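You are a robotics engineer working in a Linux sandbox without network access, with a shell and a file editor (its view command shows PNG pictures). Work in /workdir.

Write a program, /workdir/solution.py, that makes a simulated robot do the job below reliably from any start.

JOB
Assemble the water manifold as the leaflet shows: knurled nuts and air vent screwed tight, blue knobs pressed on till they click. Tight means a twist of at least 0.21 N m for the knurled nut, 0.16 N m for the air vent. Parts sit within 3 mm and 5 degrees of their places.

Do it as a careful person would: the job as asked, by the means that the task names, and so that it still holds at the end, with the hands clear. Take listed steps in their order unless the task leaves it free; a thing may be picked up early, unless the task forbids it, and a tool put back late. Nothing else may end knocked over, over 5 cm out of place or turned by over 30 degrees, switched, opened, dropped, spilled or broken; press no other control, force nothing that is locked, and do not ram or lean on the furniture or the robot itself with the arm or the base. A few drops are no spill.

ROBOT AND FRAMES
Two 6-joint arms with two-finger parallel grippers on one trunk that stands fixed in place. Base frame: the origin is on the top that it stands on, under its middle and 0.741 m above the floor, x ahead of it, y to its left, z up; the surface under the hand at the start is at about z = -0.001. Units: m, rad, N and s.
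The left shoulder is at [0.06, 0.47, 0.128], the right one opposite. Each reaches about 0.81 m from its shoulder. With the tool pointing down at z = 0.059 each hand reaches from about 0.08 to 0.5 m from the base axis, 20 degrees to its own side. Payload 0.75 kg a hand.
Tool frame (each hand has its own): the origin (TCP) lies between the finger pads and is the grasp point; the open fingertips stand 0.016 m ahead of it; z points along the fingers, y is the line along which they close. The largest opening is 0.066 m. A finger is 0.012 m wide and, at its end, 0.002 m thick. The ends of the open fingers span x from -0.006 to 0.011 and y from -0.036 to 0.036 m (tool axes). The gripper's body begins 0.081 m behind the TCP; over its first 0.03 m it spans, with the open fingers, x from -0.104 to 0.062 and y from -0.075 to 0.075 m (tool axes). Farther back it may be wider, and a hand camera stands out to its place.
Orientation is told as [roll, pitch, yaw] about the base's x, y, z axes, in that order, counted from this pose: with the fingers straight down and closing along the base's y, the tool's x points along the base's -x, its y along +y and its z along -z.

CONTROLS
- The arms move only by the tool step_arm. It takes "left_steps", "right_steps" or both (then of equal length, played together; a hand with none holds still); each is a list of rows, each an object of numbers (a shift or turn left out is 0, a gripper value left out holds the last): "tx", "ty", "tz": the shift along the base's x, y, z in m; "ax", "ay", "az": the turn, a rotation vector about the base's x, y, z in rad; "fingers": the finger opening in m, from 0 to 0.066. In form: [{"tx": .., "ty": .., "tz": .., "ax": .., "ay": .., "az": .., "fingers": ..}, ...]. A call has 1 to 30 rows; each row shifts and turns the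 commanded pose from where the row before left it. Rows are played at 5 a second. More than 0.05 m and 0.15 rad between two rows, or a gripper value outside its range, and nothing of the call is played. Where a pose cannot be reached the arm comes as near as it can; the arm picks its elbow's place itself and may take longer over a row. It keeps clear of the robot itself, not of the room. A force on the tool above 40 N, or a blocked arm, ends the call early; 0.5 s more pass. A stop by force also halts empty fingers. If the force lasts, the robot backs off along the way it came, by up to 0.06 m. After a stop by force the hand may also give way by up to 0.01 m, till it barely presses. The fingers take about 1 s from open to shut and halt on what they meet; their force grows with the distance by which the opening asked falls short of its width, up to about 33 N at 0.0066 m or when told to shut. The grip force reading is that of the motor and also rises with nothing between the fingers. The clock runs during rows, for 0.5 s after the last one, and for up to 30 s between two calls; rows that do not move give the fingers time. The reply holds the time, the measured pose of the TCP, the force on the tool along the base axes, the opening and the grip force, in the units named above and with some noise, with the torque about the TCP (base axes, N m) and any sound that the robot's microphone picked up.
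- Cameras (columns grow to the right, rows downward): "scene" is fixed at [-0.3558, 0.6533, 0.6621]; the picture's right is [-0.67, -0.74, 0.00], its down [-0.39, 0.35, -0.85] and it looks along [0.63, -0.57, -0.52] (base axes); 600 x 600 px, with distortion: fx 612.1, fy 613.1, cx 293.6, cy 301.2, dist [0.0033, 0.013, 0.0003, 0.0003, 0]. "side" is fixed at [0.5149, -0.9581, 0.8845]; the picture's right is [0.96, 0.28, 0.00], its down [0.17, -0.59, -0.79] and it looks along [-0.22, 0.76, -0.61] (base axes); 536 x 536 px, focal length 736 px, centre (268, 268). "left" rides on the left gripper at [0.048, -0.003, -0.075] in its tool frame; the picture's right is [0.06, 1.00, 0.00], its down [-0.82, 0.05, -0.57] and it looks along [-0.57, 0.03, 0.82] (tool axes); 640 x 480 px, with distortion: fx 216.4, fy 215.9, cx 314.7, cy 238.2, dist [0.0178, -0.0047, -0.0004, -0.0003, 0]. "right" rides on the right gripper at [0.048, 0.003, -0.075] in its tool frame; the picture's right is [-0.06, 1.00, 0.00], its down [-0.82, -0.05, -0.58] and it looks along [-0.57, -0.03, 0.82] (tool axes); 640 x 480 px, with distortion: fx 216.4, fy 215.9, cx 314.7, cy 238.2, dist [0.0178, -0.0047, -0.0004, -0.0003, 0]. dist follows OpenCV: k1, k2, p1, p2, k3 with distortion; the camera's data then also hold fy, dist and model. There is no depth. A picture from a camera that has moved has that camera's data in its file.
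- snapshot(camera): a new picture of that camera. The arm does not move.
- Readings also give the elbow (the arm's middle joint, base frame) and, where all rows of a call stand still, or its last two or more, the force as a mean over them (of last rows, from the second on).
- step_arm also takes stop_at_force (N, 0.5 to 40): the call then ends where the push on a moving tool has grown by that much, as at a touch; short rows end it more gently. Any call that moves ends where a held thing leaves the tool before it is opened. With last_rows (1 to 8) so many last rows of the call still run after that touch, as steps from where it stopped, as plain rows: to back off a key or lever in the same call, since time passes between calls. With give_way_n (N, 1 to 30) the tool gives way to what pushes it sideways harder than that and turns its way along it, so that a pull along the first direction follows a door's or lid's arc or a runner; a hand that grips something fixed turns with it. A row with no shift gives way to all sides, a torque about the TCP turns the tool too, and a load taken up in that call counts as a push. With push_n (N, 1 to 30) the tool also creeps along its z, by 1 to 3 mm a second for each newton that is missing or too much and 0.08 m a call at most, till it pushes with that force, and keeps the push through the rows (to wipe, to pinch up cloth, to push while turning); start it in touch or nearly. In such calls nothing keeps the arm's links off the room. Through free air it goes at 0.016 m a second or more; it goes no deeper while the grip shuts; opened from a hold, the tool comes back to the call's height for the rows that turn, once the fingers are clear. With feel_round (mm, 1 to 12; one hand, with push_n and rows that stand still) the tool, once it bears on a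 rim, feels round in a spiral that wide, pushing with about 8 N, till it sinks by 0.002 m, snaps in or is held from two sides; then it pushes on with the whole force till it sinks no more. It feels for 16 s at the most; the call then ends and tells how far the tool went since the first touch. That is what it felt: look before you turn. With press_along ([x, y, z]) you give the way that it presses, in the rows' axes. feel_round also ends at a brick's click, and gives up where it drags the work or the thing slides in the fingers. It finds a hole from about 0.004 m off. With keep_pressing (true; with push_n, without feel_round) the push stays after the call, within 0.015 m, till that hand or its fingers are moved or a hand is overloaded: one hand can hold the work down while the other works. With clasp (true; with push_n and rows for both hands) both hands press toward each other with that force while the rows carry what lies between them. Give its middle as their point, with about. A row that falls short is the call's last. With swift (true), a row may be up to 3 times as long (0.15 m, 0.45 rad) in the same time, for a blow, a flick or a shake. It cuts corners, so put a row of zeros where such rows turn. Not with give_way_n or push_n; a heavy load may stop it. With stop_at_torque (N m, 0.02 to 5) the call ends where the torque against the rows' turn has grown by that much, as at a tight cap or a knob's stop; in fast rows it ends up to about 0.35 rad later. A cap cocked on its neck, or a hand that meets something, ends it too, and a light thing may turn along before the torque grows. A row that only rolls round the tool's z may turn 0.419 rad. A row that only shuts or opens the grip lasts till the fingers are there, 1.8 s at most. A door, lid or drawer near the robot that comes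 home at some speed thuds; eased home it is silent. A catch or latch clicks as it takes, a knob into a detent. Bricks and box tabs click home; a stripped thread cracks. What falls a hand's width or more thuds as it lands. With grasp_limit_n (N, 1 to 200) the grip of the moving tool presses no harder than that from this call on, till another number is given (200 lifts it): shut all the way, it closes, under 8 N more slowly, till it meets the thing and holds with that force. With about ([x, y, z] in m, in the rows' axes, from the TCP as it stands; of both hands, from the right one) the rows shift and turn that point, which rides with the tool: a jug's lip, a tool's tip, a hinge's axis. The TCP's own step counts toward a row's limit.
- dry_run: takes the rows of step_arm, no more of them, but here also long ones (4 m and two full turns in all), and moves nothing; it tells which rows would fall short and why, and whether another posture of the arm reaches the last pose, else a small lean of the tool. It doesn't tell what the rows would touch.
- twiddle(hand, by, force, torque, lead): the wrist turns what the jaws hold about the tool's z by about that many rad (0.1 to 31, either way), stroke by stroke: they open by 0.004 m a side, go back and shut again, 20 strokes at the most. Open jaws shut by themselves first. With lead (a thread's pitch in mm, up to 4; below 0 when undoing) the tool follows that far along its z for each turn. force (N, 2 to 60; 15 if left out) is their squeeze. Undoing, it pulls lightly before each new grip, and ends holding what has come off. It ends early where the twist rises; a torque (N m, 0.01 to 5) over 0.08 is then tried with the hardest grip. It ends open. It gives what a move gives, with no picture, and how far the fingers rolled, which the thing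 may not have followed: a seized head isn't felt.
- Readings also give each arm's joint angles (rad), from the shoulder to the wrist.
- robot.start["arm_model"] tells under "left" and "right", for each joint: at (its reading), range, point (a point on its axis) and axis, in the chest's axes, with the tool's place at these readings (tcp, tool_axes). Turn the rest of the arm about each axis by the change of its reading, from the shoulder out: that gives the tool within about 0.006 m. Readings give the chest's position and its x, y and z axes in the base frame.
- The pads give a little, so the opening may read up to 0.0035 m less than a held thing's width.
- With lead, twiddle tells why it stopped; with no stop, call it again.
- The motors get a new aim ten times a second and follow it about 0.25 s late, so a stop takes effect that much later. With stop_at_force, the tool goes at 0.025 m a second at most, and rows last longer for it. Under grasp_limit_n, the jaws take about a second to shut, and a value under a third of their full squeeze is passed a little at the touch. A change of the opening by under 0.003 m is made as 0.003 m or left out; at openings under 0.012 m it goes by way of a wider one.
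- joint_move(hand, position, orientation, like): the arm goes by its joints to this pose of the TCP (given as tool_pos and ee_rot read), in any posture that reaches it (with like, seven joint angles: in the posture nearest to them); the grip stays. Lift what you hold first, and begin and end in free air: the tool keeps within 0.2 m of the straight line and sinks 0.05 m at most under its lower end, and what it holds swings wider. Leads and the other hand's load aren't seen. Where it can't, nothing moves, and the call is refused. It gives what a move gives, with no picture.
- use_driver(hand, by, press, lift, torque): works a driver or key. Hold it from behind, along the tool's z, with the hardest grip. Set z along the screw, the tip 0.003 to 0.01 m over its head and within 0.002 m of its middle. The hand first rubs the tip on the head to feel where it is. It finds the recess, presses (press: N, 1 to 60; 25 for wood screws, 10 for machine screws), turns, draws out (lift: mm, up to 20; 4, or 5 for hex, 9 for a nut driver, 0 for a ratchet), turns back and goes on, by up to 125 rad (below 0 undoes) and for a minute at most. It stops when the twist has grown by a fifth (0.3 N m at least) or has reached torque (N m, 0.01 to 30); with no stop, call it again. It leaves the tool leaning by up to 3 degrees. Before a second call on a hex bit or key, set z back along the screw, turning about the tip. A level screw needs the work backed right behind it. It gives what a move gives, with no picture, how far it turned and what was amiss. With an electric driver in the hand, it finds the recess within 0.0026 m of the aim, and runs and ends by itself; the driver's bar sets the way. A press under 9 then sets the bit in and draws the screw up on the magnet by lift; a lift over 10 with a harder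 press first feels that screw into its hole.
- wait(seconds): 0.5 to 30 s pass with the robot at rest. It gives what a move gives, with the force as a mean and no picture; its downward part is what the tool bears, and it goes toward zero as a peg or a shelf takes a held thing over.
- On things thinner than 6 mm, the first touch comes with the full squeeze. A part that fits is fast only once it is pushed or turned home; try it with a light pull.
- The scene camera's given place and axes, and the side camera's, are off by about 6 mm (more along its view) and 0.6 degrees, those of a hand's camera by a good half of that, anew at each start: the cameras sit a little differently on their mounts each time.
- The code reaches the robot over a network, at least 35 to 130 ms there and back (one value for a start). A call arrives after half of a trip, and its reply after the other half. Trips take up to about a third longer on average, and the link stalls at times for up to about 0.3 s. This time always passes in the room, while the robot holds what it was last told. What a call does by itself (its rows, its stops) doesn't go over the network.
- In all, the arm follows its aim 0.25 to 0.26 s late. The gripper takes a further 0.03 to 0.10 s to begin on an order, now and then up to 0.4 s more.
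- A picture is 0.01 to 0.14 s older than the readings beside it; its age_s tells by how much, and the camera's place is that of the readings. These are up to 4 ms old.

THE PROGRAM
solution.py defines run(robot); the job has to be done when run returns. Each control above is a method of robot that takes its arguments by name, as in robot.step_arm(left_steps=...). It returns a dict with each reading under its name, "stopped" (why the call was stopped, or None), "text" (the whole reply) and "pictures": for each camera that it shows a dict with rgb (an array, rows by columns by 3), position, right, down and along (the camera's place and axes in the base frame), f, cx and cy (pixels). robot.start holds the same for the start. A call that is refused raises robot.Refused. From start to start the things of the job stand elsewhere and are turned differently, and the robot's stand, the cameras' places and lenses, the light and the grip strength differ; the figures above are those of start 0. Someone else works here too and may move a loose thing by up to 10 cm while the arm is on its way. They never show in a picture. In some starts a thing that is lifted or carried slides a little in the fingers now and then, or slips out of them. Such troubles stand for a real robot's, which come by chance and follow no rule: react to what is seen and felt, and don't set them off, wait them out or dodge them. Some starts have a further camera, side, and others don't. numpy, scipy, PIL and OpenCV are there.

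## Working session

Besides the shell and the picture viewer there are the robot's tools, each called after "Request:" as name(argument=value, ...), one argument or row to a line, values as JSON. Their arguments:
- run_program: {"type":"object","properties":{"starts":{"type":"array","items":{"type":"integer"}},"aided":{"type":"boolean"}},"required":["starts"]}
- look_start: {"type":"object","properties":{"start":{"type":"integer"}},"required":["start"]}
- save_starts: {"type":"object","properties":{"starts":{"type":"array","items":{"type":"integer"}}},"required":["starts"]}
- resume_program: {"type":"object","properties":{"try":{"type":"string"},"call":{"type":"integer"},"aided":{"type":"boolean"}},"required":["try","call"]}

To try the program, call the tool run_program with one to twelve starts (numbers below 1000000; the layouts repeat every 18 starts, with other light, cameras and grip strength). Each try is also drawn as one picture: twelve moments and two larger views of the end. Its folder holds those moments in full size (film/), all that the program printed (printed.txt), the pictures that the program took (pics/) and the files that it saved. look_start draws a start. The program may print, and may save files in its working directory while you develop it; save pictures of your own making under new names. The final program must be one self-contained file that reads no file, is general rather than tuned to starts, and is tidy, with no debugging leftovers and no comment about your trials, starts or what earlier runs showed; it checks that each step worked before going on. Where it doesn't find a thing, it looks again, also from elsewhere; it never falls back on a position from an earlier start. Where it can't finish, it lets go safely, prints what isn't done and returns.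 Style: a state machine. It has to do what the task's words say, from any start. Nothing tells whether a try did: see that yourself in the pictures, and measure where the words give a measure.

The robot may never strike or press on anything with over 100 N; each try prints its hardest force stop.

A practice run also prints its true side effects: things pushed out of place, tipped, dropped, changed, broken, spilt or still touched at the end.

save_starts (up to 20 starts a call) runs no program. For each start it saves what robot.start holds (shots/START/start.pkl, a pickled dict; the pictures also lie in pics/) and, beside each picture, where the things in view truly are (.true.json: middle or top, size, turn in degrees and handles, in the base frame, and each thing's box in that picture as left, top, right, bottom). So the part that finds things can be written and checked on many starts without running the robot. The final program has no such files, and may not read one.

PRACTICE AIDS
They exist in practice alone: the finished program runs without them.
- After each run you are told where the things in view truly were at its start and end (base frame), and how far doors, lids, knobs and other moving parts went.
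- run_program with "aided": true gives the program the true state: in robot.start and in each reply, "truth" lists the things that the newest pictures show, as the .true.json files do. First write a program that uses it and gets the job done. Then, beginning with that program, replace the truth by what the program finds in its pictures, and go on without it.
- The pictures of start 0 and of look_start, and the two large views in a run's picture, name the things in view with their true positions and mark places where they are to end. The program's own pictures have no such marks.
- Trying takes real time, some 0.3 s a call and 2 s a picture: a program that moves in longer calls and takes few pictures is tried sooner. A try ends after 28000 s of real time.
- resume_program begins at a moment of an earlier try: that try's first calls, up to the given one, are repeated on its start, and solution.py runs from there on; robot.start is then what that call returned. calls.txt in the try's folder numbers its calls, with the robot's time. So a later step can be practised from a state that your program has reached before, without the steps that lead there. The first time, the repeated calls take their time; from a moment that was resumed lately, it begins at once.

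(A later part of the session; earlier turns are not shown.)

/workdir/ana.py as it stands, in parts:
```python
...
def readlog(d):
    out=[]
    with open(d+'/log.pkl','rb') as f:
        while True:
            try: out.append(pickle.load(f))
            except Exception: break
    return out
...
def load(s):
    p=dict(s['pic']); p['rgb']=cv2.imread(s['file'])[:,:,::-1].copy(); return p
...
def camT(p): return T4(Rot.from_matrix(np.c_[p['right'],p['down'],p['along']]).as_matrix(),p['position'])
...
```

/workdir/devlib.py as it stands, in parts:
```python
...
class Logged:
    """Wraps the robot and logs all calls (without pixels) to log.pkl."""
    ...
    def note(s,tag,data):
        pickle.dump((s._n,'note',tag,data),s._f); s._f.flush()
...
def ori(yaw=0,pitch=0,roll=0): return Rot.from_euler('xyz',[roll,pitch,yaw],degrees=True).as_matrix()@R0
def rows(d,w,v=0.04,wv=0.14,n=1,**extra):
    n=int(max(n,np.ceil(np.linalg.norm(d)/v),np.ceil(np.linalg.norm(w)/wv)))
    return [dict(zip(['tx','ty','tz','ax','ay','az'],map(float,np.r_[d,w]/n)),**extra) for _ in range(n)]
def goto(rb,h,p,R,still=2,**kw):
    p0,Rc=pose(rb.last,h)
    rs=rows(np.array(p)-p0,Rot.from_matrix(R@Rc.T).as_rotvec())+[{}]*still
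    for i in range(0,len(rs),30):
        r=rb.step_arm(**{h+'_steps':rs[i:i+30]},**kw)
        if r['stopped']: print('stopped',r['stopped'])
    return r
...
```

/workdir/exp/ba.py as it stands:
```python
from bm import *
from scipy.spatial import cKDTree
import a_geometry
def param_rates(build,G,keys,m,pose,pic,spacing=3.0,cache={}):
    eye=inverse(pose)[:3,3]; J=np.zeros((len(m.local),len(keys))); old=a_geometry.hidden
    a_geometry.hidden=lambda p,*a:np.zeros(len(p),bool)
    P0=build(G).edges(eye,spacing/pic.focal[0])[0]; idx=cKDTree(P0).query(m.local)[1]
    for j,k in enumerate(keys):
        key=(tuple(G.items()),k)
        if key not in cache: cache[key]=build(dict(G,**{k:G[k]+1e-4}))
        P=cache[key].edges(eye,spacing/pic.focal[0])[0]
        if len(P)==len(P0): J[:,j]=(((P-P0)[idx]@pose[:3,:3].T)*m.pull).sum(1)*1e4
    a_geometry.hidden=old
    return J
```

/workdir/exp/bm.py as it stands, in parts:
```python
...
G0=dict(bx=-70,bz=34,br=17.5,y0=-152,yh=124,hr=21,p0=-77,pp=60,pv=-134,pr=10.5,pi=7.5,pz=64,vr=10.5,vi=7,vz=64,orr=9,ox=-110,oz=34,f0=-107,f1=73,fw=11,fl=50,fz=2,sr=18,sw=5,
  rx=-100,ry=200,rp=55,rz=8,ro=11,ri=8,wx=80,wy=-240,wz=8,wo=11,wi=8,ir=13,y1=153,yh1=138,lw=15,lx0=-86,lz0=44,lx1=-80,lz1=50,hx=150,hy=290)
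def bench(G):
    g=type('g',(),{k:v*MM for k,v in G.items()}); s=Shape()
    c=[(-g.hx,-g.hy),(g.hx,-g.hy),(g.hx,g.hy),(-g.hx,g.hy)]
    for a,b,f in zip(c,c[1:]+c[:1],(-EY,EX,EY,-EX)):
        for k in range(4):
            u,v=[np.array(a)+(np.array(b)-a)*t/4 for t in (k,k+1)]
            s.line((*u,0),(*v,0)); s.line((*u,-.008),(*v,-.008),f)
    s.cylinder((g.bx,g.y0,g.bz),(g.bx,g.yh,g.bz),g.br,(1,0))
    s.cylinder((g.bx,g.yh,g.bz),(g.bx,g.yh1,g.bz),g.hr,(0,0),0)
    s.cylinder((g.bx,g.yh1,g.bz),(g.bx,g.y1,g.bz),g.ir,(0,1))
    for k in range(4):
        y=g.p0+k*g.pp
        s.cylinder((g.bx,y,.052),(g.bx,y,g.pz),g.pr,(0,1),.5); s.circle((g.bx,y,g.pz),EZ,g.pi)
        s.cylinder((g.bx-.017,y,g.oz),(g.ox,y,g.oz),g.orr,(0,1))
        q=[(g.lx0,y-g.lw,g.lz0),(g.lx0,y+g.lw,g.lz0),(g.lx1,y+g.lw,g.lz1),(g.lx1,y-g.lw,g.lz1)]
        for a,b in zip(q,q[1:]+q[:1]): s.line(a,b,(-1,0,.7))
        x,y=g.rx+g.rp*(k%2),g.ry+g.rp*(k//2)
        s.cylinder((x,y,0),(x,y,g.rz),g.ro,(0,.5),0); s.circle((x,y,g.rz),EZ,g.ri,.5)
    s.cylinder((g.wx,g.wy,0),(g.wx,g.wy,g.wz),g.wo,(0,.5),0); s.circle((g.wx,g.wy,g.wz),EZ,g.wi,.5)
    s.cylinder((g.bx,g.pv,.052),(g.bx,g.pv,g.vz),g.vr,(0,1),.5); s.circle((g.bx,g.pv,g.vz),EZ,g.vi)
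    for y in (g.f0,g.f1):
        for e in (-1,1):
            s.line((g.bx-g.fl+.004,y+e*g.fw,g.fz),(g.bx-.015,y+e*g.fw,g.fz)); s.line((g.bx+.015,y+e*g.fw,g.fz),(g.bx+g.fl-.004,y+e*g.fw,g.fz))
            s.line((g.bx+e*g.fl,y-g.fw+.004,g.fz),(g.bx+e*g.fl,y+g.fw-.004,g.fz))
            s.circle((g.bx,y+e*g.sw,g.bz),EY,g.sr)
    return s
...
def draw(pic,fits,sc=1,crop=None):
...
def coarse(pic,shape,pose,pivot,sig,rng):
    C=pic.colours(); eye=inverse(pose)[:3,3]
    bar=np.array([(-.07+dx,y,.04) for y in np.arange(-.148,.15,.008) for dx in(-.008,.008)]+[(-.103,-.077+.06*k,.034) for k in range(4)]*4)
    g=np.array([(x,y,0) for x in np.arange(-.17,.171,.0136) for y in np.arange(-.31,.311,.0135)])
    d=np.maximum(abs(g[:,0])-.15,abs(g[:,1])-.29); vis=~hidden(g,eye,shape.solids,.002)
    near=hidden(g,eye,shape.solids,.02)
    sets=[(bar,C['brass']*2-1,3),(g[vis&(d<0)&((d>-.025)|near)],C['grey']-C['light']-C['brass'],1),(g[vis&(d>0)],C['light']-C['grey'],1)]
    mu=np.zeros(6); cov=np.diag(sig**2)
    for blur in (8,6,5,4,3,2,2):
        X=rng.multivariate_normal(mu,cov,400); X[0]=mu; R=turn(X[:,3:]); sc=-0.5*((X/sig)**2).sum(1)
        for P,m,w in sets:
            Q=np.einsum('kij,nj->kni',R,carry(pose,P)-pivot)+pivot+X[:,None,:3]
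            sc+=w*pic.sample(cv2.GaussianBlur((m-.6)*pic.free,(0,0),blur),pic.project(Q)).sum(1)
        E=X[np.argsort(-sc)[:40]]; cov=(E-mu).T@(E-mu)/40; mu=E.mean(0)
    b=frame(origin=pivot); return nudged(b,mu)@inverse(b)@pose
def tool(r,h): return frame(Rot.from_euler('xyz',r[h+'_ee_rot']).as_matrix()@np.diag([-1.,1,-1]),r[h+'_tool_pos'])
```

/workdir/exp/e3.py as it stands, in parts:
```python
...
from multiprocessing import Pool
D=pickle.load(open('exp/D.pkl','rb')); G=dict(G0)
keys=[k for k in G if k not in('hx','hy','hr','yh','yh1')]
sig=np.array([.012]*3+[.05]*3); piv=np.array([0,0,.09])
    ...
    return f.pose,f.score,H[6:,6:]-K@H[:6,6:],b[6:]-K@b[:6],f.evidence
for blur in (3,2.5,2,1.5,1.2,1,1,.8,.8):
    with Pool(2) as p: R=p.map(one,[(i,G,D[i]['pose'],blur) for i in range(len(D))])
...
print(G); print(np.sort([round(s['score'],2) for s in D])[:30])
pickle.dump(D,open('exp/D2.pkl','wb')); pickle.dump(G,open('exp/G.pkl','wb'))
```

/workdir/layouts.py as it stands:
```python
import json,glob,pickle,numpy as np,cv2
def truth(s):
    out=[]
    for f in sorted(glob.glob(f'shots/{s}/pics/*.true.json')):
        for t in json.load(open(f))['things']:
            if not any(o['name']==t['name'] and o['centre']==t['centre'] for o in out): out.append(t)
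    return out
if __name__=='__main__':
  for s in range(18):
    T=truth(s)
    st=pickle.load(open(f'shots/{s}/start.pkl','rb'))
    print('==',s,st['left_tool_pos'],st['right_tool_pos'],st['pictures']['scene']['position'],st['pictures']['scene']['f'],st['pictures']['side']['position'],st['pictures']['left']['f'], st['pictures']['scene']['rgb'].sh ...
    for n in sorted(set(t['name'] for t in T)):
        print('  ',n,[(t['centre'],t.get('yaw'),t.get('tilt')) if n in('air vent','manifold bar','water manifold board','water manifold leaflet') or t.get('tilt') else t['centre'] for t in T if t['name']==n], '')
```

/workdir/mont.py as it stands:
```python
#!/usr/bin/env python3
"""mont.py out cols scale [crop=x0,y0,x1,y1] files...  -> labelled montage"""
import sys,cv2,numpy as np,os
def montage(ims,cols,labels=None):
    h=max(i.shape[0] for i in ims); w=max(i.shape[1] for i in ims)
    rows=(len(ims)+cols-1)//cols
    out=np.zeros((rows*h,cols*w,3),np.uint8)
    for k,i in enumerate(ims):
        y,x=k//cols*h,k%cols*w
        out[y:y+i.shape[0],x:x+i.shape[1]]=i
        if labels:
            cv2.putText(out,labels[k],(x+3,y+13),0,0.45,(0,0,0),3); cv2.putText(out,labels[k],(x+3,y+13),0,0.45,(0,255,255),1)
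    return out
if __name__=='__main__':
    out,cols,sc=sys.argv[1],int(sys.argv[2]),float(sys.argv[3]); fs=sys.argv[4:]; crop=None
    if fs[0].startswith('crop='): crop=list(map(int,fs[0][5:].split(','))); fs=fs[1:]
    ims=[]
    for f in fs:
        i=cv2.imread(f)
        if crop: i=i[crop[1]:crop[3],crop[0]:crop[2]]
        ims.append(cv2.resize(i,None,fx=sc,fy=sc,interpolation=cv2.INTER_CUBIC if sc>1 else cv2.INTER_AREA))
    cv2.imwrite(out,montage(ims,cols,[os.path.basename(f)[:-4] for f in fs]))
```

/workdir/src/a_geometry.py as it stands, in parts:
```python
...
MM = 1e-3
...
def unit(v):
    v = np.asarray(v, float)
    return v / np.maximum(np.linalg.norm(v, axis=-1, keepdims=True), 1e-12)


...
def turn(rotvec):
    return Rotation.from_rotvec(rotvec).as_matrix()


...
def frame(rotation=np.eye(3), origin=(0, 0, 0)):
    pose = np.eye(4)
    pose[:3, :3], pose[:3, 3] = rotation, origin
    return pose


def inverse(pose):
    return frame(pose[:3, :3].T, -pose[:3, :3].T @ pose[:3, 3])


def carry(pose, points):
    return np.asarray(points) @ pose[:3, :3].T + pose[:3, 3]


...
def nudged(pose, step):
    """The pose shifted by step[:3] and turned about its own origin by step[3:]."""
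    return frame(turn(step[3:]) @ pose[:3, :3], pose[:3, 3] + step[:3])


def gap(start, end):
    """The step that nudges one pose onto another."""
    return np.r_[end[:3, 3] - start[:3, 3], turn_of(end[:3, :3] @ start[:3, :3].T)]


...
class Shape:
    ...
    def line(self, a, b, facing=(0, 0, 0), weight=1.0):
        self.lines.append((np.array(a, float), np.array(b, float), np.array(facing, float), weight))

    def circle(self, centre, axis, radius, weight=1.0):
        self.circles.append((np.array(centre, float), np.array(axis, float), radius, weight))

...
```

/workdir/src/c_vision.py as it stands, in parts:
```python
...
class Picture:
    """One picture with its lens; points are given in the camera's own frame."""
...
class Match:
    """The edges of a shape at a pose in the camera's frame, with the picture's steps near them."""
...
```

```bash
cd /workdir; cat > exp/e4.py <<'E'
from bm import *
import mont
D=pickle.load(open('exp/D2.pkl','rb')); G=pickle.load(open('exp/G.pkl','rb')); sh=bench(G)
ims=[]
def best(P,n,runs,cam=None,side=None):
    o=[]
    for s in D:
        if s['run'] not in runs or (cam and s['cam']!=cam): continue
        X=carry(s['pose'],P); uv=X[:2]/X[2]*216+[315,238]
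        e=unit(inverse(s['pose'])[:3,3]-P)
        if X[2]>0 and 50<uv[0]<590 and 40<uv[1]<440 and s['free'][int(uv[1])+15,int(uv[0])] and s['score']>.6: o.append((X[2]/(1 if side is None else max(.01,e@side)),s,uv,X[2]))
    o.sort(key=lambda a:a[0])
    for _,s,uv,z in o[:n]:
        pic=Picture(load(s)); pic.free=s['free']; r=.032/z*216; sc=240/r
        ims.append(draw(pic,[Match(pic,sh,s['pose'],3)],sc,(uv[0]-r,uv[1]-r,uv[0]+r,uv[1]+r))[:480,:480])
r2=['004_start2']
best([-.07,-.02,.055],1,r2); best([-.07,-.136,.055],2,r2); best([-.08,-.08,.04],2,r2,side=-EX); best([-.07,.13,.03],2,r2+['004_start10']); best([-.07,.196,.0],1,r2+['004_start10']); best([-.1,.196,.0],1,r2+['004_start10']);best([.08,-.24,.0],1,['004_start0','004_start10']); best([-.1,-.107,.0],1,r2,side=-EX);best([-.04,.07,.0],1,r2)
cv2.imwrite('v/a.png',mont.montage(ims,4))
E
python3 exp/e4.py
```

```text
(no output)
```

View /workdir/v/a.png

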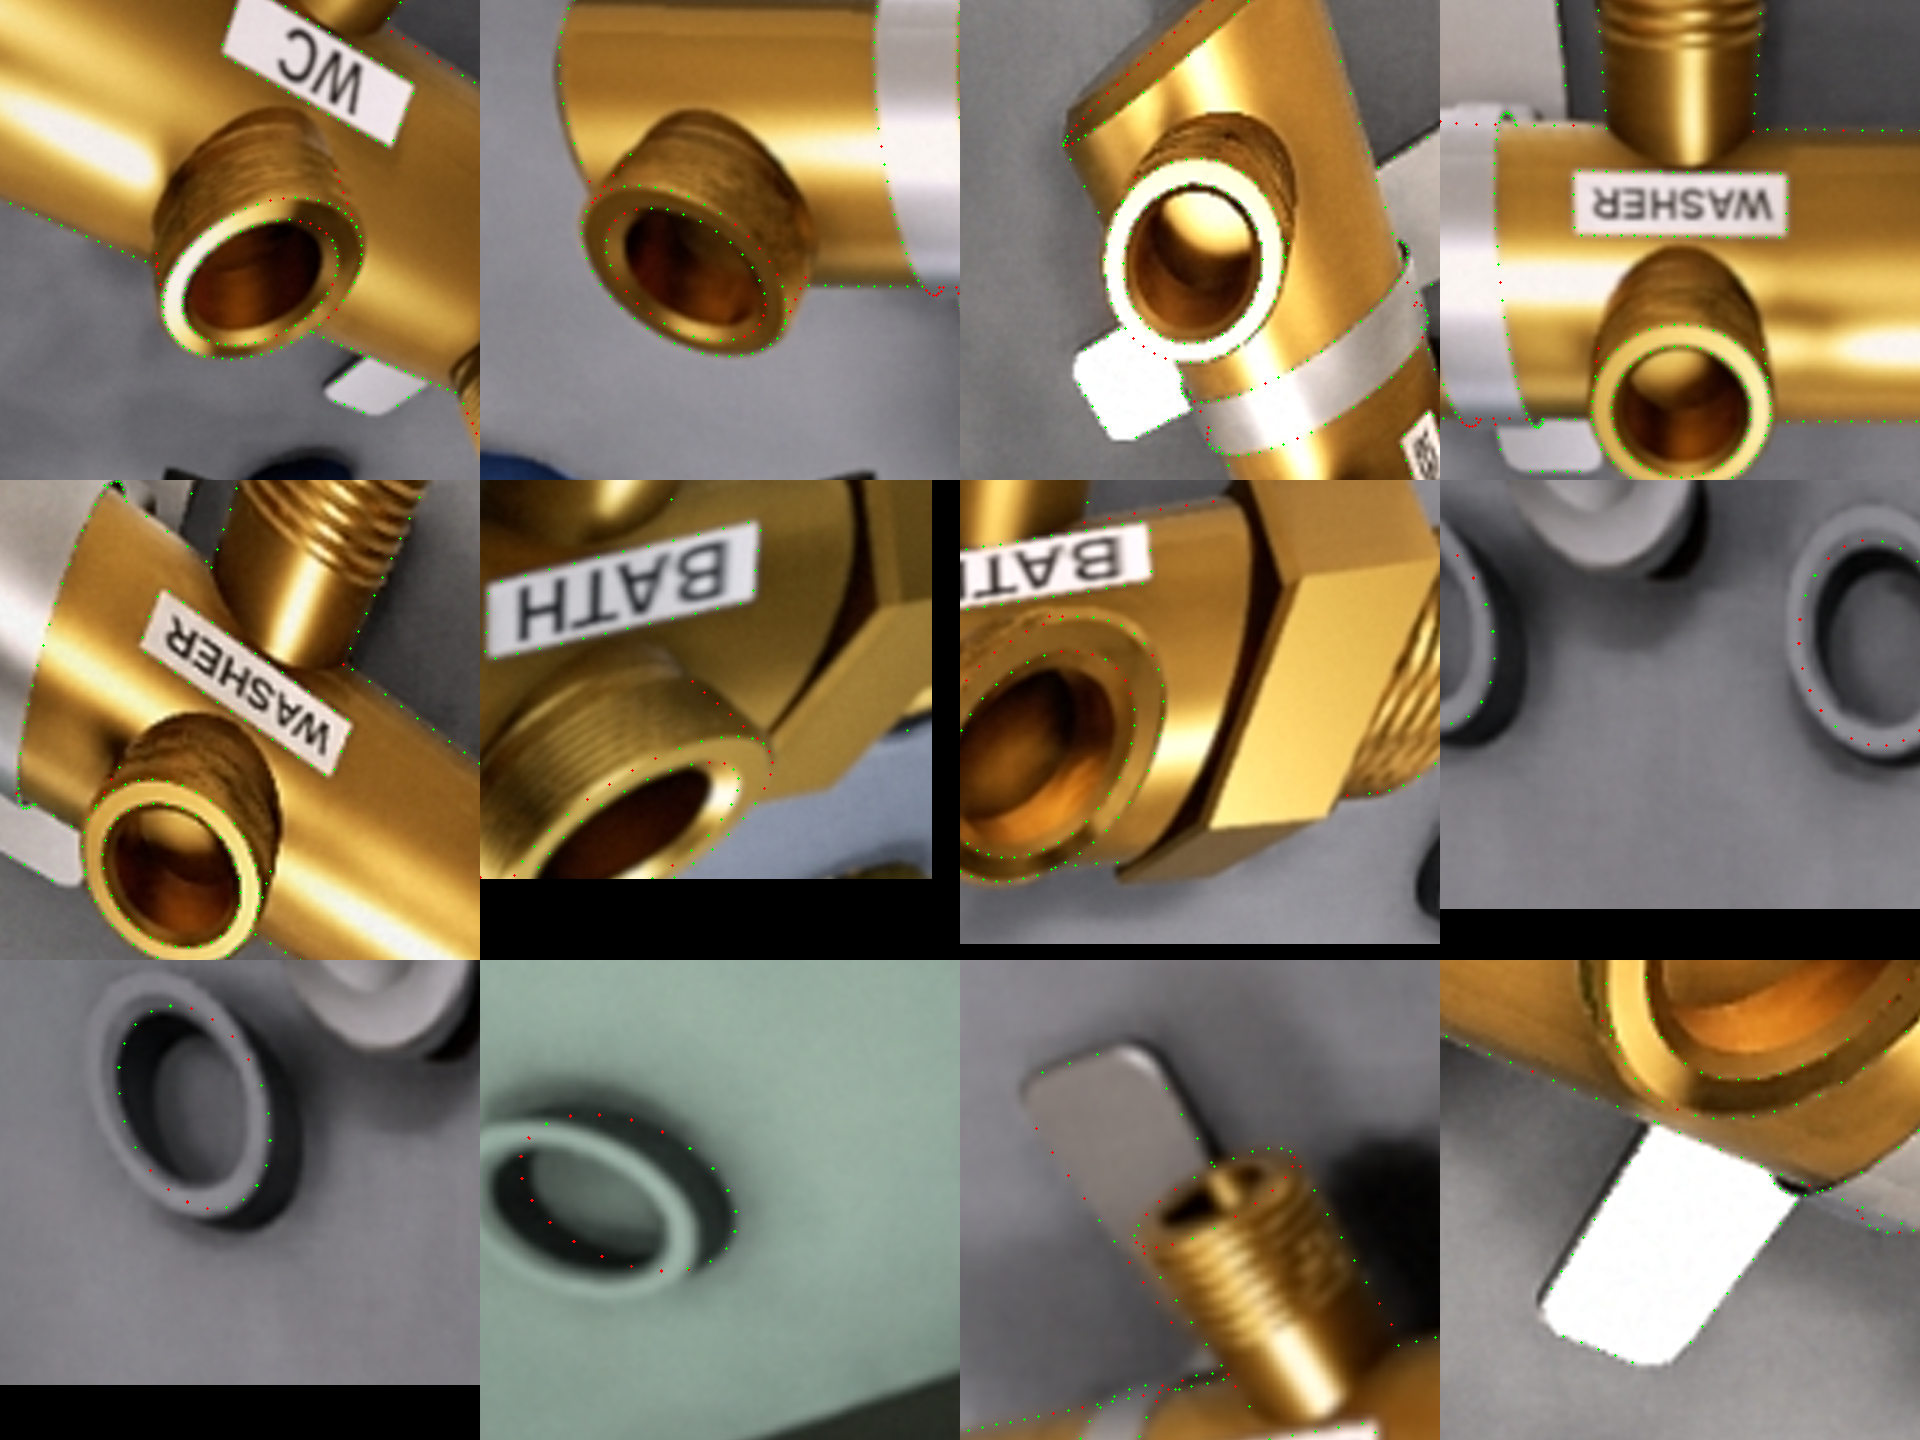

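```bash
cd /workdir; python3 - <<'E'
s=open('exp/bm.py').read()
s=s.replace("s.line((*u,0),(*v,0)); s.line((*u,-.008),(*v,-.008),f)","s.line((*(u+[g.cx,g.cy]),g.hz),(*(v+[g.cx,g.cy]),g.hz)); s.line((*u,g.hb),(*v,g.hb),f)")
s=s.replace("s.circle((g.bx,y,g.pz),EZ,g.pi)","s.circle((g.bx,y,g.pz),EZ,g.pi); s.circle((g.bx,y,g.qz),EZ,g.qi)")
s=s.replace("s.circle((g.bx,g.pv,g.vz),EZ,g.vi)","s.circle((g.bx,g.pv,g.vz),EZ,g.vi); s.circle((g.bx,g.pv,g.uz),EZ,g.ui)")
s=s.replace("(-.103,-.077+.06*k,.034)","(-.1,-.08+.06*k,.028)").replace("(-.07+dx,y,.04)","(-.07+dx,y,.033)")
open('exp/bm.py','w').write(s)
s=open('exp/e3.py').read()
s=s.replace("D=pickle.load(open('exp/D.pkl','rb')); G=dict(G0)","""D=pickle.load(open('exp/D2.pkl','rb')); G=pickle.load(open('exp/G.pkl','rb'))
for k in ('bz','oz','fz','lz0','lz1'): G[k]-=1.4
G.update(pz=64,vz=64,bx=-70,pp=60,p0=-80,pv=-136,rx=-100,ry=196,rp=58,rz=7,ro=11,ri=8,wx=80,wy=-240,wz=7,wo=11,wi=8,hz=-1,hb=-8,cx=0,cy=0,qz=62.7,qi=7.3,uz=62.7,ui=7.3)""")
s=s.replace("('hx','hy','hr'","('pz','bx','pp','p0','hr'").replace("(3,2.5,2,1.5,1.2,1,1,.8,.8)","(1.5,1.2,1,1,.8,.8,.8,.8)").replace("pickle.dump(D,open('exp/D2.pkl','wb')); pickle.dump(G,open('exp/G.pkl'","pickle.dump(D,open('exp/D3.pkl','wb')); pickle.dump(G,open('exp/G3.pkl'")
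open('exp/e3b.py','w').write(s)
E
export OMP_NUM_THREADS=1 OPENBLAS_NUM_THREADS=1; time python3 exp/e3b.py
cat > exp/e5.py <<'E'
from bm import *
from scipy.optimize import least_squares
D=pickle.load(open('exp/D3.pkl','rb'))
def chain(model,q,chest):
    T=np.eye(4); A=[];P=[]
    for k in (0,1,3,4,5,6):
        a=np.array(model['axis'][k]); p=np.array(model['point'][k])+chest
        A.append(T[:3,:3]@a); P.append(carry(T,p)); R=turn(unit(a)*(q[k]-model['at'][k])); T=T@frame(R,p-R@p)
    return np.array(A),np.array(P),T
def warp(A,P,dq):
    T=np.eye(4)
    for a,p,d in zip(A,P,dq):
        R=turn(a*d); T=T@frame(R,p-R@p)
    return T
if __name__=='__main__':
 for run in ('004_start0','004_start2','004_start10'):
  for h in ('left','right'):
    S=[s for s in D if s['run']==run and s['cam']==h and s['score']>.6 and np.linalg.eigvalsh(s['ev'])[0]>3e4]
    for s in S:
        r=s['state']; s['A'],s['P'],_=chain(s['model'],r[h+'_joint angles'],np.array(r['chest position'])); s['tool']=tool(r,h); s['told']=camT(s['pic'])
        A,P=s['A'],s['P']; t=s['tool'][:3,3]
        coms=[((P[1]+P[2])/2,.8,1),((P[2]+P[4])/2,.75,2),(P[4]*.5+t*.5,.8,4)]
        s['g']=np.array([sum(m*np.cross(c-P[j],-9.81*EZ)@A[j] for c,m,l in coms if l>=j) for j in range(6)])
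        F=np.array(r[h+'_mean force'] if h+'_mean force' in r else r[h+'_contact_force']); M=np.array(r[h+'_wrist_torque'])
        s['tau']=np.array([(np.cross(t-P[j],F)+M)@A[j] for j in range(6)])
    def res(x,raw=False):
        o=[]
        for s in S:
            dq=x[:6]+x[18:24]*s['g']+x[24:30]*s['tau']
            T=warp(s['A'],s['P'],dq)@s['told']@nudged(np.eye(4),x[6:12]); c=frame(origin=(0,0,.09))
            o.append(gap(T@c,nudged(s['B'],x[12:18])@inverse(s['pose'])@c)/([MM]*3+[DEG*.3]*3))
        return np.array(o) if raw else np.r_[np.ravel(o),x/sg]
    print(run,h,len(S),'raw mean',res(np.zeros(30),1).mean(0)*[1,1,1,.3,.3,.3],'sd',res(np.zeros(30),1).std(0)*[1,1,1,.3,.3,.3])
    for gs,ts in ((1e-9,1e-9),(.05,1e-9),(.05,.05)):
        sg=np.r_[[.05]*6,[.003]*3,[.006]*3,.001,.001,.001,1e-5,1e-5,.006,[gs]*6,[ts]*6]
        x=least_squares(res,np.zeros(30),x_scale=sg,loss='soft_l1').x
        print('  sd',(res(x,1).std(0)*[1,1,1,.3,.3,.3]).round(2),'dq',(x[:6]/DEG).round(2),'cam',(x[6:9]/MM).round(1),(x[9:12]/DEG).round(2),*(['g',(x[18:24]/DEG).round(2)] if gs>1e-3 else []),*(['t',(x[24:]/DEG).round(2)] if ts>1e-3 else []))
E
python3 exp/e5.py
```

```text
1.5 0.7122733647588995 [ 0.124   0.2483 -0.0868] 1.0289708128824124
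1.2 0.7211578576290247 [ 0.1203  0.1901 -0.0216] 0.6773361355469766
1 0.7236155352890972 [ 0.1102  0.168  -0.0119] 0.8424039835271689
1 0.726603439262864 [0.1053 0.163  0.0004] 1.1827751467700154
0.8 0.7282105176061658 [0.0978 0.1294 0.0029] 0.9067865035903704
0.8 0.7292176323439883 [0.0957 0.128  0.0115] 0.5258752717809572
0.8 0.7316736784058112 [0.0956 0.1269 0.0136] 0.24181085851195125
0.8 0.7328341135321929 [0.1036 0.1278 0.006 ] 0.1452564484649781
{'bx': -70, 'bz': 30.04, 'br': 18.17, 'y0': -152.25, 'yh': 124, 'hr': 21, 'p0': -80, 'pp': 60, 'pv': -136.08, 'pr': 11.02, 'pi': 8.62, 'pz': 64, 'vr': 11.05, 'vi': 8.66, 'vz': 63.92, 'orr': 9.7, 'ox': -109.55, 'oz': 26.83, 'f0': -108.01, 'f1': 70.02, 'fw': 10.8, 'fl': 49.79, 'fz': 3.63, 'sr': 19.36, 'sw': 5.15, 'rx': -99.11, 'ry': 195.85, 'rp': 58.32, 'rz': 6.07, 'ro': 9.57, 'ri': 9.41, 'wx': 84.47, 'wy': -244.24, 'wz': 0.07, 'wo': 10.12, 'wi': 10.1, 'ir': 12.78, 'y1': 152.82, 'yh1': 138, 'lw': 13.23, 'lx0': -87.25, 'lz0': 39.53, 'lx1': -82.28, 'lz1': 44.79, 'hx': 149.97, 'hy': 290.2, 'hz': -1.4, 'hb': -4.67, 'cx': 0.17, 'cy': -0.16, 'qz': 62.7, 'qi': 7.3, 'uz': 62.7, 'ui': 7.3}
[0.28 0.3  0.31 0.32 0.38 0.45 0.51 0.59 0.61 0.62 0.62 0.62 0.62 0.63 0.63 0.63 0.63 0.63 0.64 0.64 0.64 0.64 0.65 0.65 0.65 0.65 0.65 0.65 0.65 0.65]
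004_start0 left 33 raw mean [-1.4361 -2.3943  3.2088 -0.0235 -0.0866  1.2761] sd [2.307  1.2515 0.9523 0.4454 0.3208 0.2178]
  sd [0.38 0.34 0.48 0.11 0.07 0.11] dq [-0.09 -0.29 -0.27  0.26  0.47  1.34] cam [-4.4  0.5  0.6] [-0.26  0.22  0.16]
  sd [0.36 0.33 0.42 0.09 0.06 0.11] dq [-0.09 -0.01  0.32  0.28  0.48  1.32] cam [-4.4  0.4  0.6] [-0.28  0.21  0.16] g [ 0.   -0.03 -0.19  0.29  0.04  0.  ]
  sd [0.36 0.34 0.39 0.09 0.06 0.1 ] dq [-0.09 -0.05  0.28  0.29  0.5   1.34] cam [-4.5  0.4  0.7] [-0.28  0.22  0.16] g [-0.   -0.03 -0.19  0.27  0.04  0.  ] t [-0.02  0.03 -0.02 -0.04  0.01  0.94]
004_start0 right 34 raw mean [-5.3146  4.4028 -1.8732  1.9722  0.2027 -2.0677] sd [0.9698 0.7975 2.2526 0.5462 0.5373 0.3936]
  sd [0.35 0.42 1.66 0.36 0.17 0.04] dq [ 0.39 -0.15  0.26  0.86 -1.83  1.89] cam [ 0.3 -0.5  1.2] [0.07 0.35 0.24]
  sd [0.31 0.41 1.62 0.35 0.17 0.04] dq [ 0.4  -0.09 -0.25  0.86 -1.9   1.88] cam [ 0.3 -0.4  1.2] [0.09 0.35 0.24] g [-0.   -0.01  0.16  0.08 -0.19  0.  ]
  sd [0.31 0.41 1.61 0.35 0.16 0.04] dq [ 0.39 -0.07 -0.25  0.86 -1.9   1.88] cam [ 0.3 -0.4  1.2] [0.08 0.35 0.24] g [ 0.   -0.01  0.16  0.08 -0.2  -0.  ] t [ 0.   -0.01  0.01 -0.04 -0.03 -0.  ]
004_start2 left 36 raw mean [-4.1538 -4.3355 -6.6673 -1.003  -1.7026  1.0973] sd [1.6866 1.3794 1.3936 0.4452 0.4888 0.3678]
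  sd [0.39 0.39 0.38 0.08 0.06 0.09] dq [ 1.11  0.52 -0.24 -0.98 -1.73  1.88] cam [ 1.8 -3.4  2. ] [-0.1   0.12  0.03]
  sd [0.38 0.4  0.37 0.08 0.06 0.09] dq [ 1.1   0.36 -0.13 -0.98 -1.71  1.88] cam [ 1.8 -3.5  2.1] [-0.1   0.11  0.03] g [ 0.    0.01 -0.02  0.07  0.05 -0.  ]
  sd [0.39 0.39 0.33 0.08 0.06 0.09] dq [ 1.1   0.34 -0.   -0.98 -1.72  1.89] cam [ 1.8 -3.5  2. ] [-0.1   0.11  0.03] g [ 0.    0.02 -0.05  0.05  0.07 -0.  ] t [ 0.01 -0.03  0.01 -0.05  0.    0.63]
004_start2 right 36 raw mean [ 2.9139 -2.707  -1.0843 -1.5763 -0.8089  0.6749] sd [0.8254 0.7382 1.5029 0.1294 0.25   0.374 ]
  sd [0.2  0.41 0.21 0.06 0.03 0.05] dq [ 0.11  0.24 -0.17 -1.55  1.11 -0.31] cam [-0.2 -0.   0.1] [0.06 0.1  0.07]
  sd [0.21 0.39 0.16 0.07 0.03 0.04] dq [ 0.13  0.47 -0.48 -1.56  1.09 -0.32] cam [-0.3  0.1  0.2] [0.07 0.1  0.07] g [ 0.   -0.02  0.07 -0.01 -0.02 -0.  ]
  sd [0.21 0.38 0.17 0.06 0.03 0.04] dq [ 0.13  0.5  -0.5  -1.56  1.08 -0.32] cam [-0.3  0.1  0.1] [0.07 0.1  0.07] g [ 0.   -0.02  0.07 -0.02 -0.01 -0.  ] t [ 0.    0.02 -0.01  0.01  0.02  0.03]
004_start10 left 33 raw mean [-0.7787  2.6078  6.2218  1.7386  0.1434  0.2749] sd [1.4142 4.4805 3.4156 0.2537 0.7179 0.6018]
  sd [0.3  2.74 2.9  0.26 0.65 0.36] dq [-0.16  0.22 -0.42 -0.75  1.77  0.65] cam [-3.9 -0.9 -5.4] [ 0.   -0.02  0.  ]
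  sd [0.34 2.74 2.93 0.24 0.64 0.36] dq [-0.16  0.6  -0.51 -0.76  1.8   0.65] cam [-3.9 -1.1 -5.2] [-0.   -0.02  0.  ] g [ 0.   -0.04 -0.02  0.1   0.14 -0.  ]
  sd [0.34 2.75 2.92 0.24 0.64 0.36] dq [-0.15  0.61 -0.53 -0.75  1.81  0.66] cam [-3.9 -1.1 -5.2] [-0.   -0.02  0.  ] g [-0.   -0.04 -0.02  0.1   0.14 -0.  ] t [-0.02 -0.   -0.    0.   -0.01 -0.18]
004_start10 right 36 raw mean [ 0.9585 -4.4707  4.2679 -0.4565  0.6365  0.9043] sd [2.9514 1.4727 1.5868 0.442  0.2821 0.3646]
  sd [0.3  0.23 0.47 0.07 0.05 0.06] dq [-0.33  0.2   0.1   0.73  0.26 -1.16] cam [-2.1  1.9 -6.5] [ 0.05 -0.37 -0.2 ]
  sd [0.3  0.22 0.42 0.07 0.05 0.06] dq [-0.33 -0.05  0.14  0.75  0.27 -1.16] cam [-2.1  1.8 -6.6] [ 0.05 -0.38 -0.2 ] g [ 0.    0.02  0.01 -0.05 -0.02  0.  ]
  sd [0.29 0.22 0.42 0.07 0.05 0.06] dq [-0.33 -0.03  0.13  0.74  0.27 -1.15] cam [-2.1  1.8 -6.6] [ 0.05 -0.38 -0.2 ] g [-0.    0.02  0.01 -0.04 -0.03  0.  ] t [ 0.01 -0.01  0.01  0.   -0.01 -0.02]
real	4m33.253s
user	8m46.043s
sys	0m7.270s
```

```bash
cd /workdir
cat > solution.py <<'E'
import sys; sys.path.insert(0,'/workdir')
from devlib import *
def run(robot):
    rb=Logged(robot); rng=np.random.default_rng(1)
    goto(rb,'right',[0.25,-0.2,0.15],ori()); goto(rb,'left',[0.25,0.1,0.15],ori())
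    def both(rs,**kw): return rb.step_arm(left_steps=rs,right_steps=rs,**kw)
    rb.note('wait',0)
    for t in (.5,1,2,4,8): rb.wait(seconds=t)
    for ax in ('tx','ty','tz'):
        rb.note(ax,0)
        for d in [1]*6+[-1]*10: both([{ax:d*0.001}])
    for ax in ('ax','az'):
        rb.note(ax,0)
        for d in [1]*4+[-1]*6: both([{ax:d*0.005}])
    rb.note('force',0)
    both([{'tz':-0.002}]*5,stop_at_force=20); both([{}]*2); both([{'tz':0.002}]*5,stop_at_force=20); both([{}]*2)
    both([{'tz':-0.002}]*5,stop_at_force=3);both([{}]*2)
E
cat > exp/e6.py <<'E'
from e5 import *
import sys
L=readlog(sys.argv[1]); st=L[0][3]
for h in sys.argv[2:]:
    cmd=tool(st,h)
    for n,name,kw,r in L[1:]:
        if name=='note': print(kw); continue
        if 'left_tool_pos' not in r: continue
        for row in kw.get(h+'_steps',[]): cmd=nudged(cmd,np.array([row.get(k,0.) for k in ('tx','ty','tz','ax','ay','az')]))
        T=tool(r,h); A,P,_=chain(st['arm_model'][h],r[h+'_joint angles'],np.array(r['chest position'])); J=np.c_[np.cross(A,T[:3,3]-P),A].T
        e=gap(T,cmd); w=np.r_[r.get(h+'_mean force',r[h+'_contact_force']),r[h+'_wrist_torque']]
        print(n,r['time'],*(T[:3,3]/MM).round(1),'|',*(np.linalg.solve(J,e)/MM).round().astype(int),'|',*(J.T@w).round(1)[:3],r['stopped'] or '')
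E
```

```text
(no output)
```

Request:
run_program(
  starts=[1],
  aided=true,
)

```text
start 1: the program ran to its end; ended at 88 s after 81 calls; force stops 0; side effects: none; picture: runs/005_start1/film.png
truly, at the start (base frame, m): valve insert middle [0.161, 0.254, 0.021], turned -98.0 degrees; valve insert middle [0.185, 0.199, 0.021], turned -172.0 degrees; valve insert middle [0.22, 0.245, 0.021], turned -98.0 degrees; valve insert middle [0.246, 0.172, 0.021], turned 170.0 degrees; knurled nut middle [0.111, 0.23, 0.007], turned 86.0 degrees; valve knob middle [0.1, -0.23, 0.008], turned 173.0 degrees; knurled nut middle [0.368, -0.026, 0.007], turned 148.0 degrees; valve knob middle [0.035, -0.218, 0.007], turned -128.0 degrees; knurled nut middle [0.4, 0.216, 0.007], turned 69.0 degrees; valve knob middle [0.261, -0.109, 0.008], turned 89.0 degrees; knurled nut middle [0.382, 0.085, 0.007], turned -74.0 degrees; valve knob middle [0.248, -0.001, 0.008], turned 147.0 degrees; air vent middle [0.193, -0.177, 0.014], turned 129.0 degrees; water manifold leaflet middle [0.563, 0.139, 0.123], turned -99.0 degrees; teal t-shirt middle [0.48, -0.228, 0.022], its own corners (two of the hem, then the upper outer ends) [[0.559, -0.235, -0.008], [0.486, -0.232, -0.008], [0.446, -0.123, -0.008], [0.523, -0.312, -0.008]], the middle of its top edge [0.4, -0.193, -0.004], 20% lying open; water manifold board middle [0.222, -0.013, -0.001], turned -98.0 degrees
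truly, at the end (base frame, m): valve insert middle [0.161, 0.254, 0.021], turned -98.0 degrees; valve insert middle [0.185, 0.199, 0.021], turned -172.0 degrees; valve insert middle [0.22, 0.245, 0.021], turned -98.0 degrees; valve insert middle [0.246, 0.172, 0.021], turned 170.0 degrees; knurled nut middle [0.111, 0.23, 0.007], turned 86.0 degrees; valve knob middle [0.1, -0.23, 0.008], turned 173.0 degrees; knurled nut middle [0.368, -0.026, 0.007], turned 148.0 degrees; valve knob middle [0.035, -0.218, 0.007], turned -128.0 degrees; knurled nut middle [0.4, 0.216, 0.007], turned 69.0 degrees; valve knob middle [0.261, -0.109, 0.008], turned 89.0 degrees; knurled nut middle [0.382, 0.085, 0.007], turned -74.0 degrees; valve knob middle [0.248, -0.001, 0.008], turned 147.0 degrees; air vent middle [0.193, -0.177, 0.014], turned 129.0 degrees; water manifold board middle [0.222, -0.013, -0.001], turned -98.0 degrees; manifold bar middle [0.153, -0.004, 0.031], turned -98.0 degrees; teal t-shirt middle [0.48, -0.228, 0.022], its own corners (two of the hem, then the upper outer ends) [[0.559, -0.235, -0.008], [0.486, -0.232, -0.008], [0.446, -0.123, -0.008], [0.523, -0.312, -0.008]], the middle of its top edge [0.4, -0.193, -0.004], 20% lying open
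```

```bash
cd /workdir; python3 exp/e6.py runs/005_start1 left
```

```text
1 1.8 326.0 139.4 234.3 | 0 0 0 0 0 0 | -0.2 0.1 0.3 
2 3.6 252.6 100.3 143.4 | 5 -20 5 2 -4 3 | -0.1 -0.2 -2.7 
wait
3 4.8 252.6 100.4 143.4 | 4 -19 5 4 -4 1 | -0.1 -0.0 -2.6 
4 6.4 252.6 100.4 143.4 | 4 -19 5 4 -4 1 | -0.2 -0.2 -2.7 
5 9.1 252.6 100.4 143.4 | 4 -19 5 4 -4 1 | -0.2 -0.2 -2.7 
6 13.7 252.6 100.4 143.4 | 4 -19 5 4 -4 1 | -0.2 -0.2 -2.7 
7 22.3 252.6 100.4 143.4 | 4 -19 5 4 -4 1 | -0.2 -0.2 -2.7 
tx
8 23.2 252.6 100.4 143.3 | 3 -18 3 2 -4 1 | -0.3 0.2 -2.5 
9 24.0 252.6 100.4 143.3 | 1 -17 1 2 -3 -1 | -0.0 -0.2 -2.8 
10 24.8 252.6 100.4 143.3 | -2 -15 -1 2 -3 -3 | -0.0 -0.0 -2.2 
11 25.7 252.6 100.4 143.3 | -4 -14 -3 2 -2 -5 | 0.3 0.1 -1.6 
12 26.5 253.2 100.6 143.2 | -4 -13 -5 2 -1 -6 | -0.1 1.1 -0.7 
13 27.4 253.7 100.9 143.2 | -5 -11 -7 2 -1 -6 | 0.2 0.7 -0.3 
14 28.2 253.7 100.9 143.2 | -3 -13 -5 2 -1 -4 | 0.3 0.7 -0.1 
15 29.2 253.7 100.9 143.3 | -1 -14 -3 2 -2 -2 | -0.2 0.7 -0.8 
16 30.0 253.3 100.7 143.3 | 0 -16 -1 2 -3 -1 | -0.4 0.1 -2.4 
17 30.8 252.9 100.5 143.3 | 1 -17 1 2 -4 0 | -0.1 -0.1 -2.1 
18 31.7 252.0 100.9 142.1 | 1 -17 -2 3 0 -1 | 0.1 -0.5 -3.0 
19 32.5 251.1 100.5 142.2 | 1 -19 0 3 -1 -2 | 0.0 0.2 -2.4 
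20 33.3 250.1 100.6 141.8 | 1 -20 0 4 -2 -2 | -0.3 -0.3 -3.1 
21 34.2 249.3 101.0 142.1 | 2 -19 -1 4 -2 -1 | -0.2 -0.0 -3.0 
22 35.1 247.7 101.1 141.7 | 1 -18 -3 4 0 -2 | 0.0 0.0 -2.6 
23 35.9 246.7 100.5 141.9 | 0 -19 0 4 -2 -3 | -0.3 -0.1 -2.9 
ty
24 36.8 246.2 101.4 141.3 | -1 -19 -2 4 0 -2 | -0.0 -0.1 -2.9 
25 37.6 245.9 102.0 142.0 | -2 -20 0 4 -2 -3 | -0.0 -0.0 -2.9 
26 38.4 245.5 103.4 141.8 | -3 -18 -3 4 -1 -4 | 0.1 -0.2 -2.9 
27 39.3 245.4 103.7 142.6 | -3 -18 0 3 -2 -4 | -0.0 -0.1 -2.7 
28 40.1 244.8 104.4 142.6 | -5 -18 0 3 -2 -6 | -0.1 -0.2 -3.0 
29 40.9 244.5 104.9 142.7 | -6 -19 2 3 -2 -7 | -0.2 -0.0 -2.8 
30 41.8 244.5 105.3 142.7 | -5 -16 -2 4 -3 -6 | -0.1 0.1 -2.7 
31 42.6 244.7 105.0 142.7 | -3 -13 -7 3 0 -4 | 0.0 0.2 -2.7 
32 43.4 244.6 105.0 142.7 | -3 -10 -11 3 1 -3 | -0.2 0.9 0.1 
33 44.3 244.6 105.0 142.7 | -2 -7 -15 3 3 -2 | 0.1 0.8 0.1 
34 45.1 244.4 104.2 143.4 | -2 -4 -17 3 3 -4 | -0.3 1.3 1.6 
35 45.9 245.1 102.3 145.7 | -1 -1 -13 3 4 -2 | -0.1 1.5 1.8 
36 46.8 245.0 101.7 146.7 | -1 1 -13 2 3 -1 | 0.3 1.3 2.2 
37 47.6 244.9 100.9 147.7 | -1 5 -14 3 3 -2 | -0.3 0.9 1.8 
38 48.5 244.7 100.1 148.8 | -1 7 -14 2 3 -1 | 0.0 0.9 2.2 
39 49.3 244.6 99.1 149.9 | -1 10 -14 3 3 -2 | 0.0 1.2 2.7 
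tz
40 50.1 244.7 98.8 151.1 | -1 10 -13 3 3 -2 | -0.6 1.4 2.6 
41 51.0 244.6 98.9 151.2 | -1 10 -16 3 6 -2 | -0.3 1.1 2.1 
42 51.8 244.5 99.3 151.5 | -2 9 -18 4 6 -2 | -0.2 1.1 2.4 
43 52.6 244.7 98.8 153.1 | -2 8 -14 4 4 -2 | 0.1 1.3 2.3 
44 53.5 244.5 99.1 153.2 | -1 7 -17 2 5 -4 | -0.0 1.0 2.2 
45 54.3 244.6 98.7 154.7 | -2 8 -16 3 6 -4 | -0.0 0.9 2.4 
46 55.3 244.6 98.6 154.7 | -2 8 -13 3 3 -5 | -0.2 0.5 1.3 
47 56.1 244.6 98.6 154.7 | -2 9 -10 3 0 -5 | -0.4 0.6 0.8 
48 57.0 244.7 98.6 154.7 | -2 10 -8 3 -4 -2 | -0.4 0.4 1.3 
49 57.8 245.6 97.1 154.8 | -1 10 -4 3 0 -2 | -0.2 -1.0 -1.7 
50 58.6 245.6 97.1 154.7 | -1 10 -2 3 -3 -2 | -0.2 -0.6 -0.6 
51 59.5 245.4 97.1 153.7 | -2 10 -2 3 -2 -2 | -0.3 -0.8 -1.9 
52 60.3 245.4 97.2 152.0 | -2 10 -4 3 0 -2 | -0.0 -1.1 -1.6 
53 61.1 245.6 97.0 152.0 | -1 11 -1 2 -2 -2 | -0.3 -1.0 -1.3 
54 62.0 245.4 97.3 150.8 | -1 12 -4 2 -1 -2 | -0.1 -0.8 -1.4 
55 62.8 245.5 97.0 150.4 | -2 13 -3 3 0 -2 | -0.5 -1.0 -1.4 
ax
56 63.7 245.5 97.0 150.4 | -1 16 -7 1 5 -1 | -0.4 -0.4 -0.4 
57 64.5 245.5 97.0 150.4 | 0 19 -11 -1 11 1 | -0.4 -0.5 -0.5 
58 65.3 244.5 99.6 149.2 | 0 20 -17 1 4 0 | 0.4 0.6 2.7 
59 66.2 244.6 99.3 149.2 | 1 22 -20 -1 10 1 | -0.0 0.5 2.6 
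60 67.0 244.6 99.3 149.2 | 0 19 -15 1 4 0 | 0.3 0.6 2.7 
61 67.8 244.6 99.3 149.2 | -1 16 -11 3 -2 -2 | 0.5 0.9 2.8 
62 68.7 244.6 98.4 149.4 | -2 12 -6 3 -5 -4 | 0.3 -0.7 -0.4 
63 69.5 245.1 97.3 147.8 | -3 10 -8 6 3 -7 | 0.0 -0.9 -1.6 
64 70.3 245.1 97.3 147.6 | -4 7 -4 8 -2 -8 | 0.0 -0.9 -1.8 
65 71.2 245.1 97.3 147.6 | -5 4 0 10 -8 -10 | 0.3 -0.9 -1.6 
az
66 72.0 245.1 97.3 147.6 | -5 4 0 10 -8 -5 | 0.1 -0.6 -1.7 
67 72.8 245.2 96.9 146.3 | -5 3 -4 10 -1 -5 | -0.1 -0.5 -1.6 
68 73.7 244.8 96.7 146.3 | -6 4 -5 8 1 -3 | 0.2 -0.3 -1.4 
69 74.6 244.8 96.5 146.0 | -4 2 -3 4 0 1 | 0.5 -0.6 -2.0 
70 75.4 244.8 96.6 146.0 | -4 3 -4 4 0 -4 | 0.2 -0.5 -1.6 
71 76.3 244.8 96.7 146.0 | -4 3 -4 3 -1 -8 | 0.3 0.1 0.1 
72 77.1 244.6 96.7 146.0 | -3 4 -5 0 1 -3 | 0.1 -0.4 -1.6 
73 77.9 244.7 96.8 145.9 | -2 4 -6 1 1 -7 | 0.2 0.0 -0.2 
74 78.8 245.4 97.0 145.6 | -4 4 -7 7 3 -10 | -0.5 -0.4 -1.7 
75 79.6 244.9 97.0 145.6 | -3 4 -6 4 2 -7 | 0.3 0.5 0.6 
force
76 81.2 245.4 96.5 140.5 | -3 10 1 5 -4 -5 | 0.2 -0.9 -1.5 
77 82.2 245.4 96.6 140.5 | -3 10 0 5 -4 -5 | 0.1 -1.0 -1.4 
78 83.9 244.7 98.4 143.3 | -2 3 -13 3 4 -4 | 0.1 1.2 2.2 
79 84.9 244.7 98.4 143.4 | -2 3 -13 3 4 -4 | 0.2 1.0 2.2 
80 86.4 244.9 97.8 142.1 | -3 11 6 4 -18 -5 | 0.2 0.5 1.1 stopped in row 4 (right hand): the force on the tool changed by as much as was asked; the commanded pose now lies on the row's line, as far along as the tool got
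81 87.5 244.9 97.8 142.1 | -2 10 6 3 -18 -4 | -0.1 0.4 0.5 
```

```bash
cd /workdir; cat > solution.py <<'E'
import sys; sys.path[:0]=['/workdir','/workdir/src']
from devlib import *
from a_geometry import *
def fk(model,q,chest):
    T=np.eye(4)
    for j,k in enumerate((0,1,3,4,5,6)):
        a=np.array(model['axis'][k]); p=np.array(model['point'][k])+chest
        R=turn(unit(a)*(q[j]-model['at'][k])); T=T@frame(R,p-R@p)
    return T@frame(Rot.from_matrix(np.array(model['tool_axes']).T).as_matrix(),np.array(model['tcp'])+chest)
def run(robot):
    rb=Logged(robot); chest=np.array(robot.start['chest position']); H=('left','right')
    for P in ([0.2,0.1,0.12],[0.27,-0.06,0.12]):
      for h,sg in zip(H,(1,-1)):
        o=H[sg>0]; goto(rb,o,[0.22,-sg*0.33,0.18],ori())
        goto(rb,h,[P[0],sg*P[1],P[2]],ori())
        q=np.delete(rb.last[h+'_joint angles'],2); rb.note('stair',h)
        s=np.array([1,-1,1,1,1,1])
        for d in [60,-60,60,-60]+[4]*14+[-4]*14+[12]*5+[-12]*5:
            m=robot.start['arm_model'][h]; g=gap(fk(m,q,chest),fk(m,q+s*d*MM,chest)); q=q+s*d*MM
            rb.step_arm(**{h+'_steps':rows(g[:3],g[3:],n=2 if abs(d)>20 else 1)+[{}]}); rb.note('q',q)
    for h,sg in zip(H,(1,-1)): goto(rb,h,[0.22,sg*0.33,0.18],ori())
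    for h,sg in zip(H,(1,-1)):
        goto(rb,h,[0.22,sg*0.3,0.15],ori(0,30))
        for w in (.066,.044,.022,.006,.066):
            rb.step_arm(**{h+'_steps':[{'fingers':w}]}); rb.snapshot(camera=h)
        goto(rb,h,[0.22,sg*0.33,0.18],ori())
    seen=set()
    for t in robot.start['truth']:
        key=(t['name'],t.get('tilt',0)>60); c=np.array(t['centre'])
        if key in seen or t['name'] not in('valve insert','knurled nut','valve knob','air vent') or c[0]>.41 or np.hypot(*c[:2])<.2: continue
        seen.add(key); sg=1 if c[1]>0 else -1; h=H[sg<0]; rb.note('part',t)
        goto(rb,h,c+[0,0,.12],ori())
        for yaw,pitch,dz in ((0,25,.055),(0,0,.05),(0,-30,.045),(-sg*45,-30,.04)):
            goto(rb,h,c+[0,0,dz]-.02*(pitch<0)*np.array([1,0,0]),ori(yaw,pitch)); rb.snapshot(camera=h)
        goto(rb,h,c+[0,0,.12],ori()); goto(rb,h,[0.22,sg*0.33,0.18],ori())
E
cat > exp/e7.py <<'E'
from bm import *
for d in sys.argv[1:]:
    L=readlog(d); X=[]
    for n,name,kw,r in L:
        if name=='note':
            if kw=='stair': h=r; X.append([])
            if kw=='q': X[-1].append((r-np.delete(last[h+'_joint angles'],2))*[1,-1,1,1,1,1])
        elif 'left_tool_pos' in r: last=r
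    for i,x in enumerate(X):
        x=np.array(x)/MM; x-=x[:4].mean(0); print(d,i)
        if d==sys.argv[1] and i in(0,3):
            for j in range(6): print('  ',*x[:,j].round().astype(int))
        print('   big',((x[2]-x[3])/2).round(1),'small',((x[15:18].mean(0)-x[29:32].mean(0))/2).round(1),'mid',((x[36]-x[41])/2).round(1))
E
```

```text
(no output)
```

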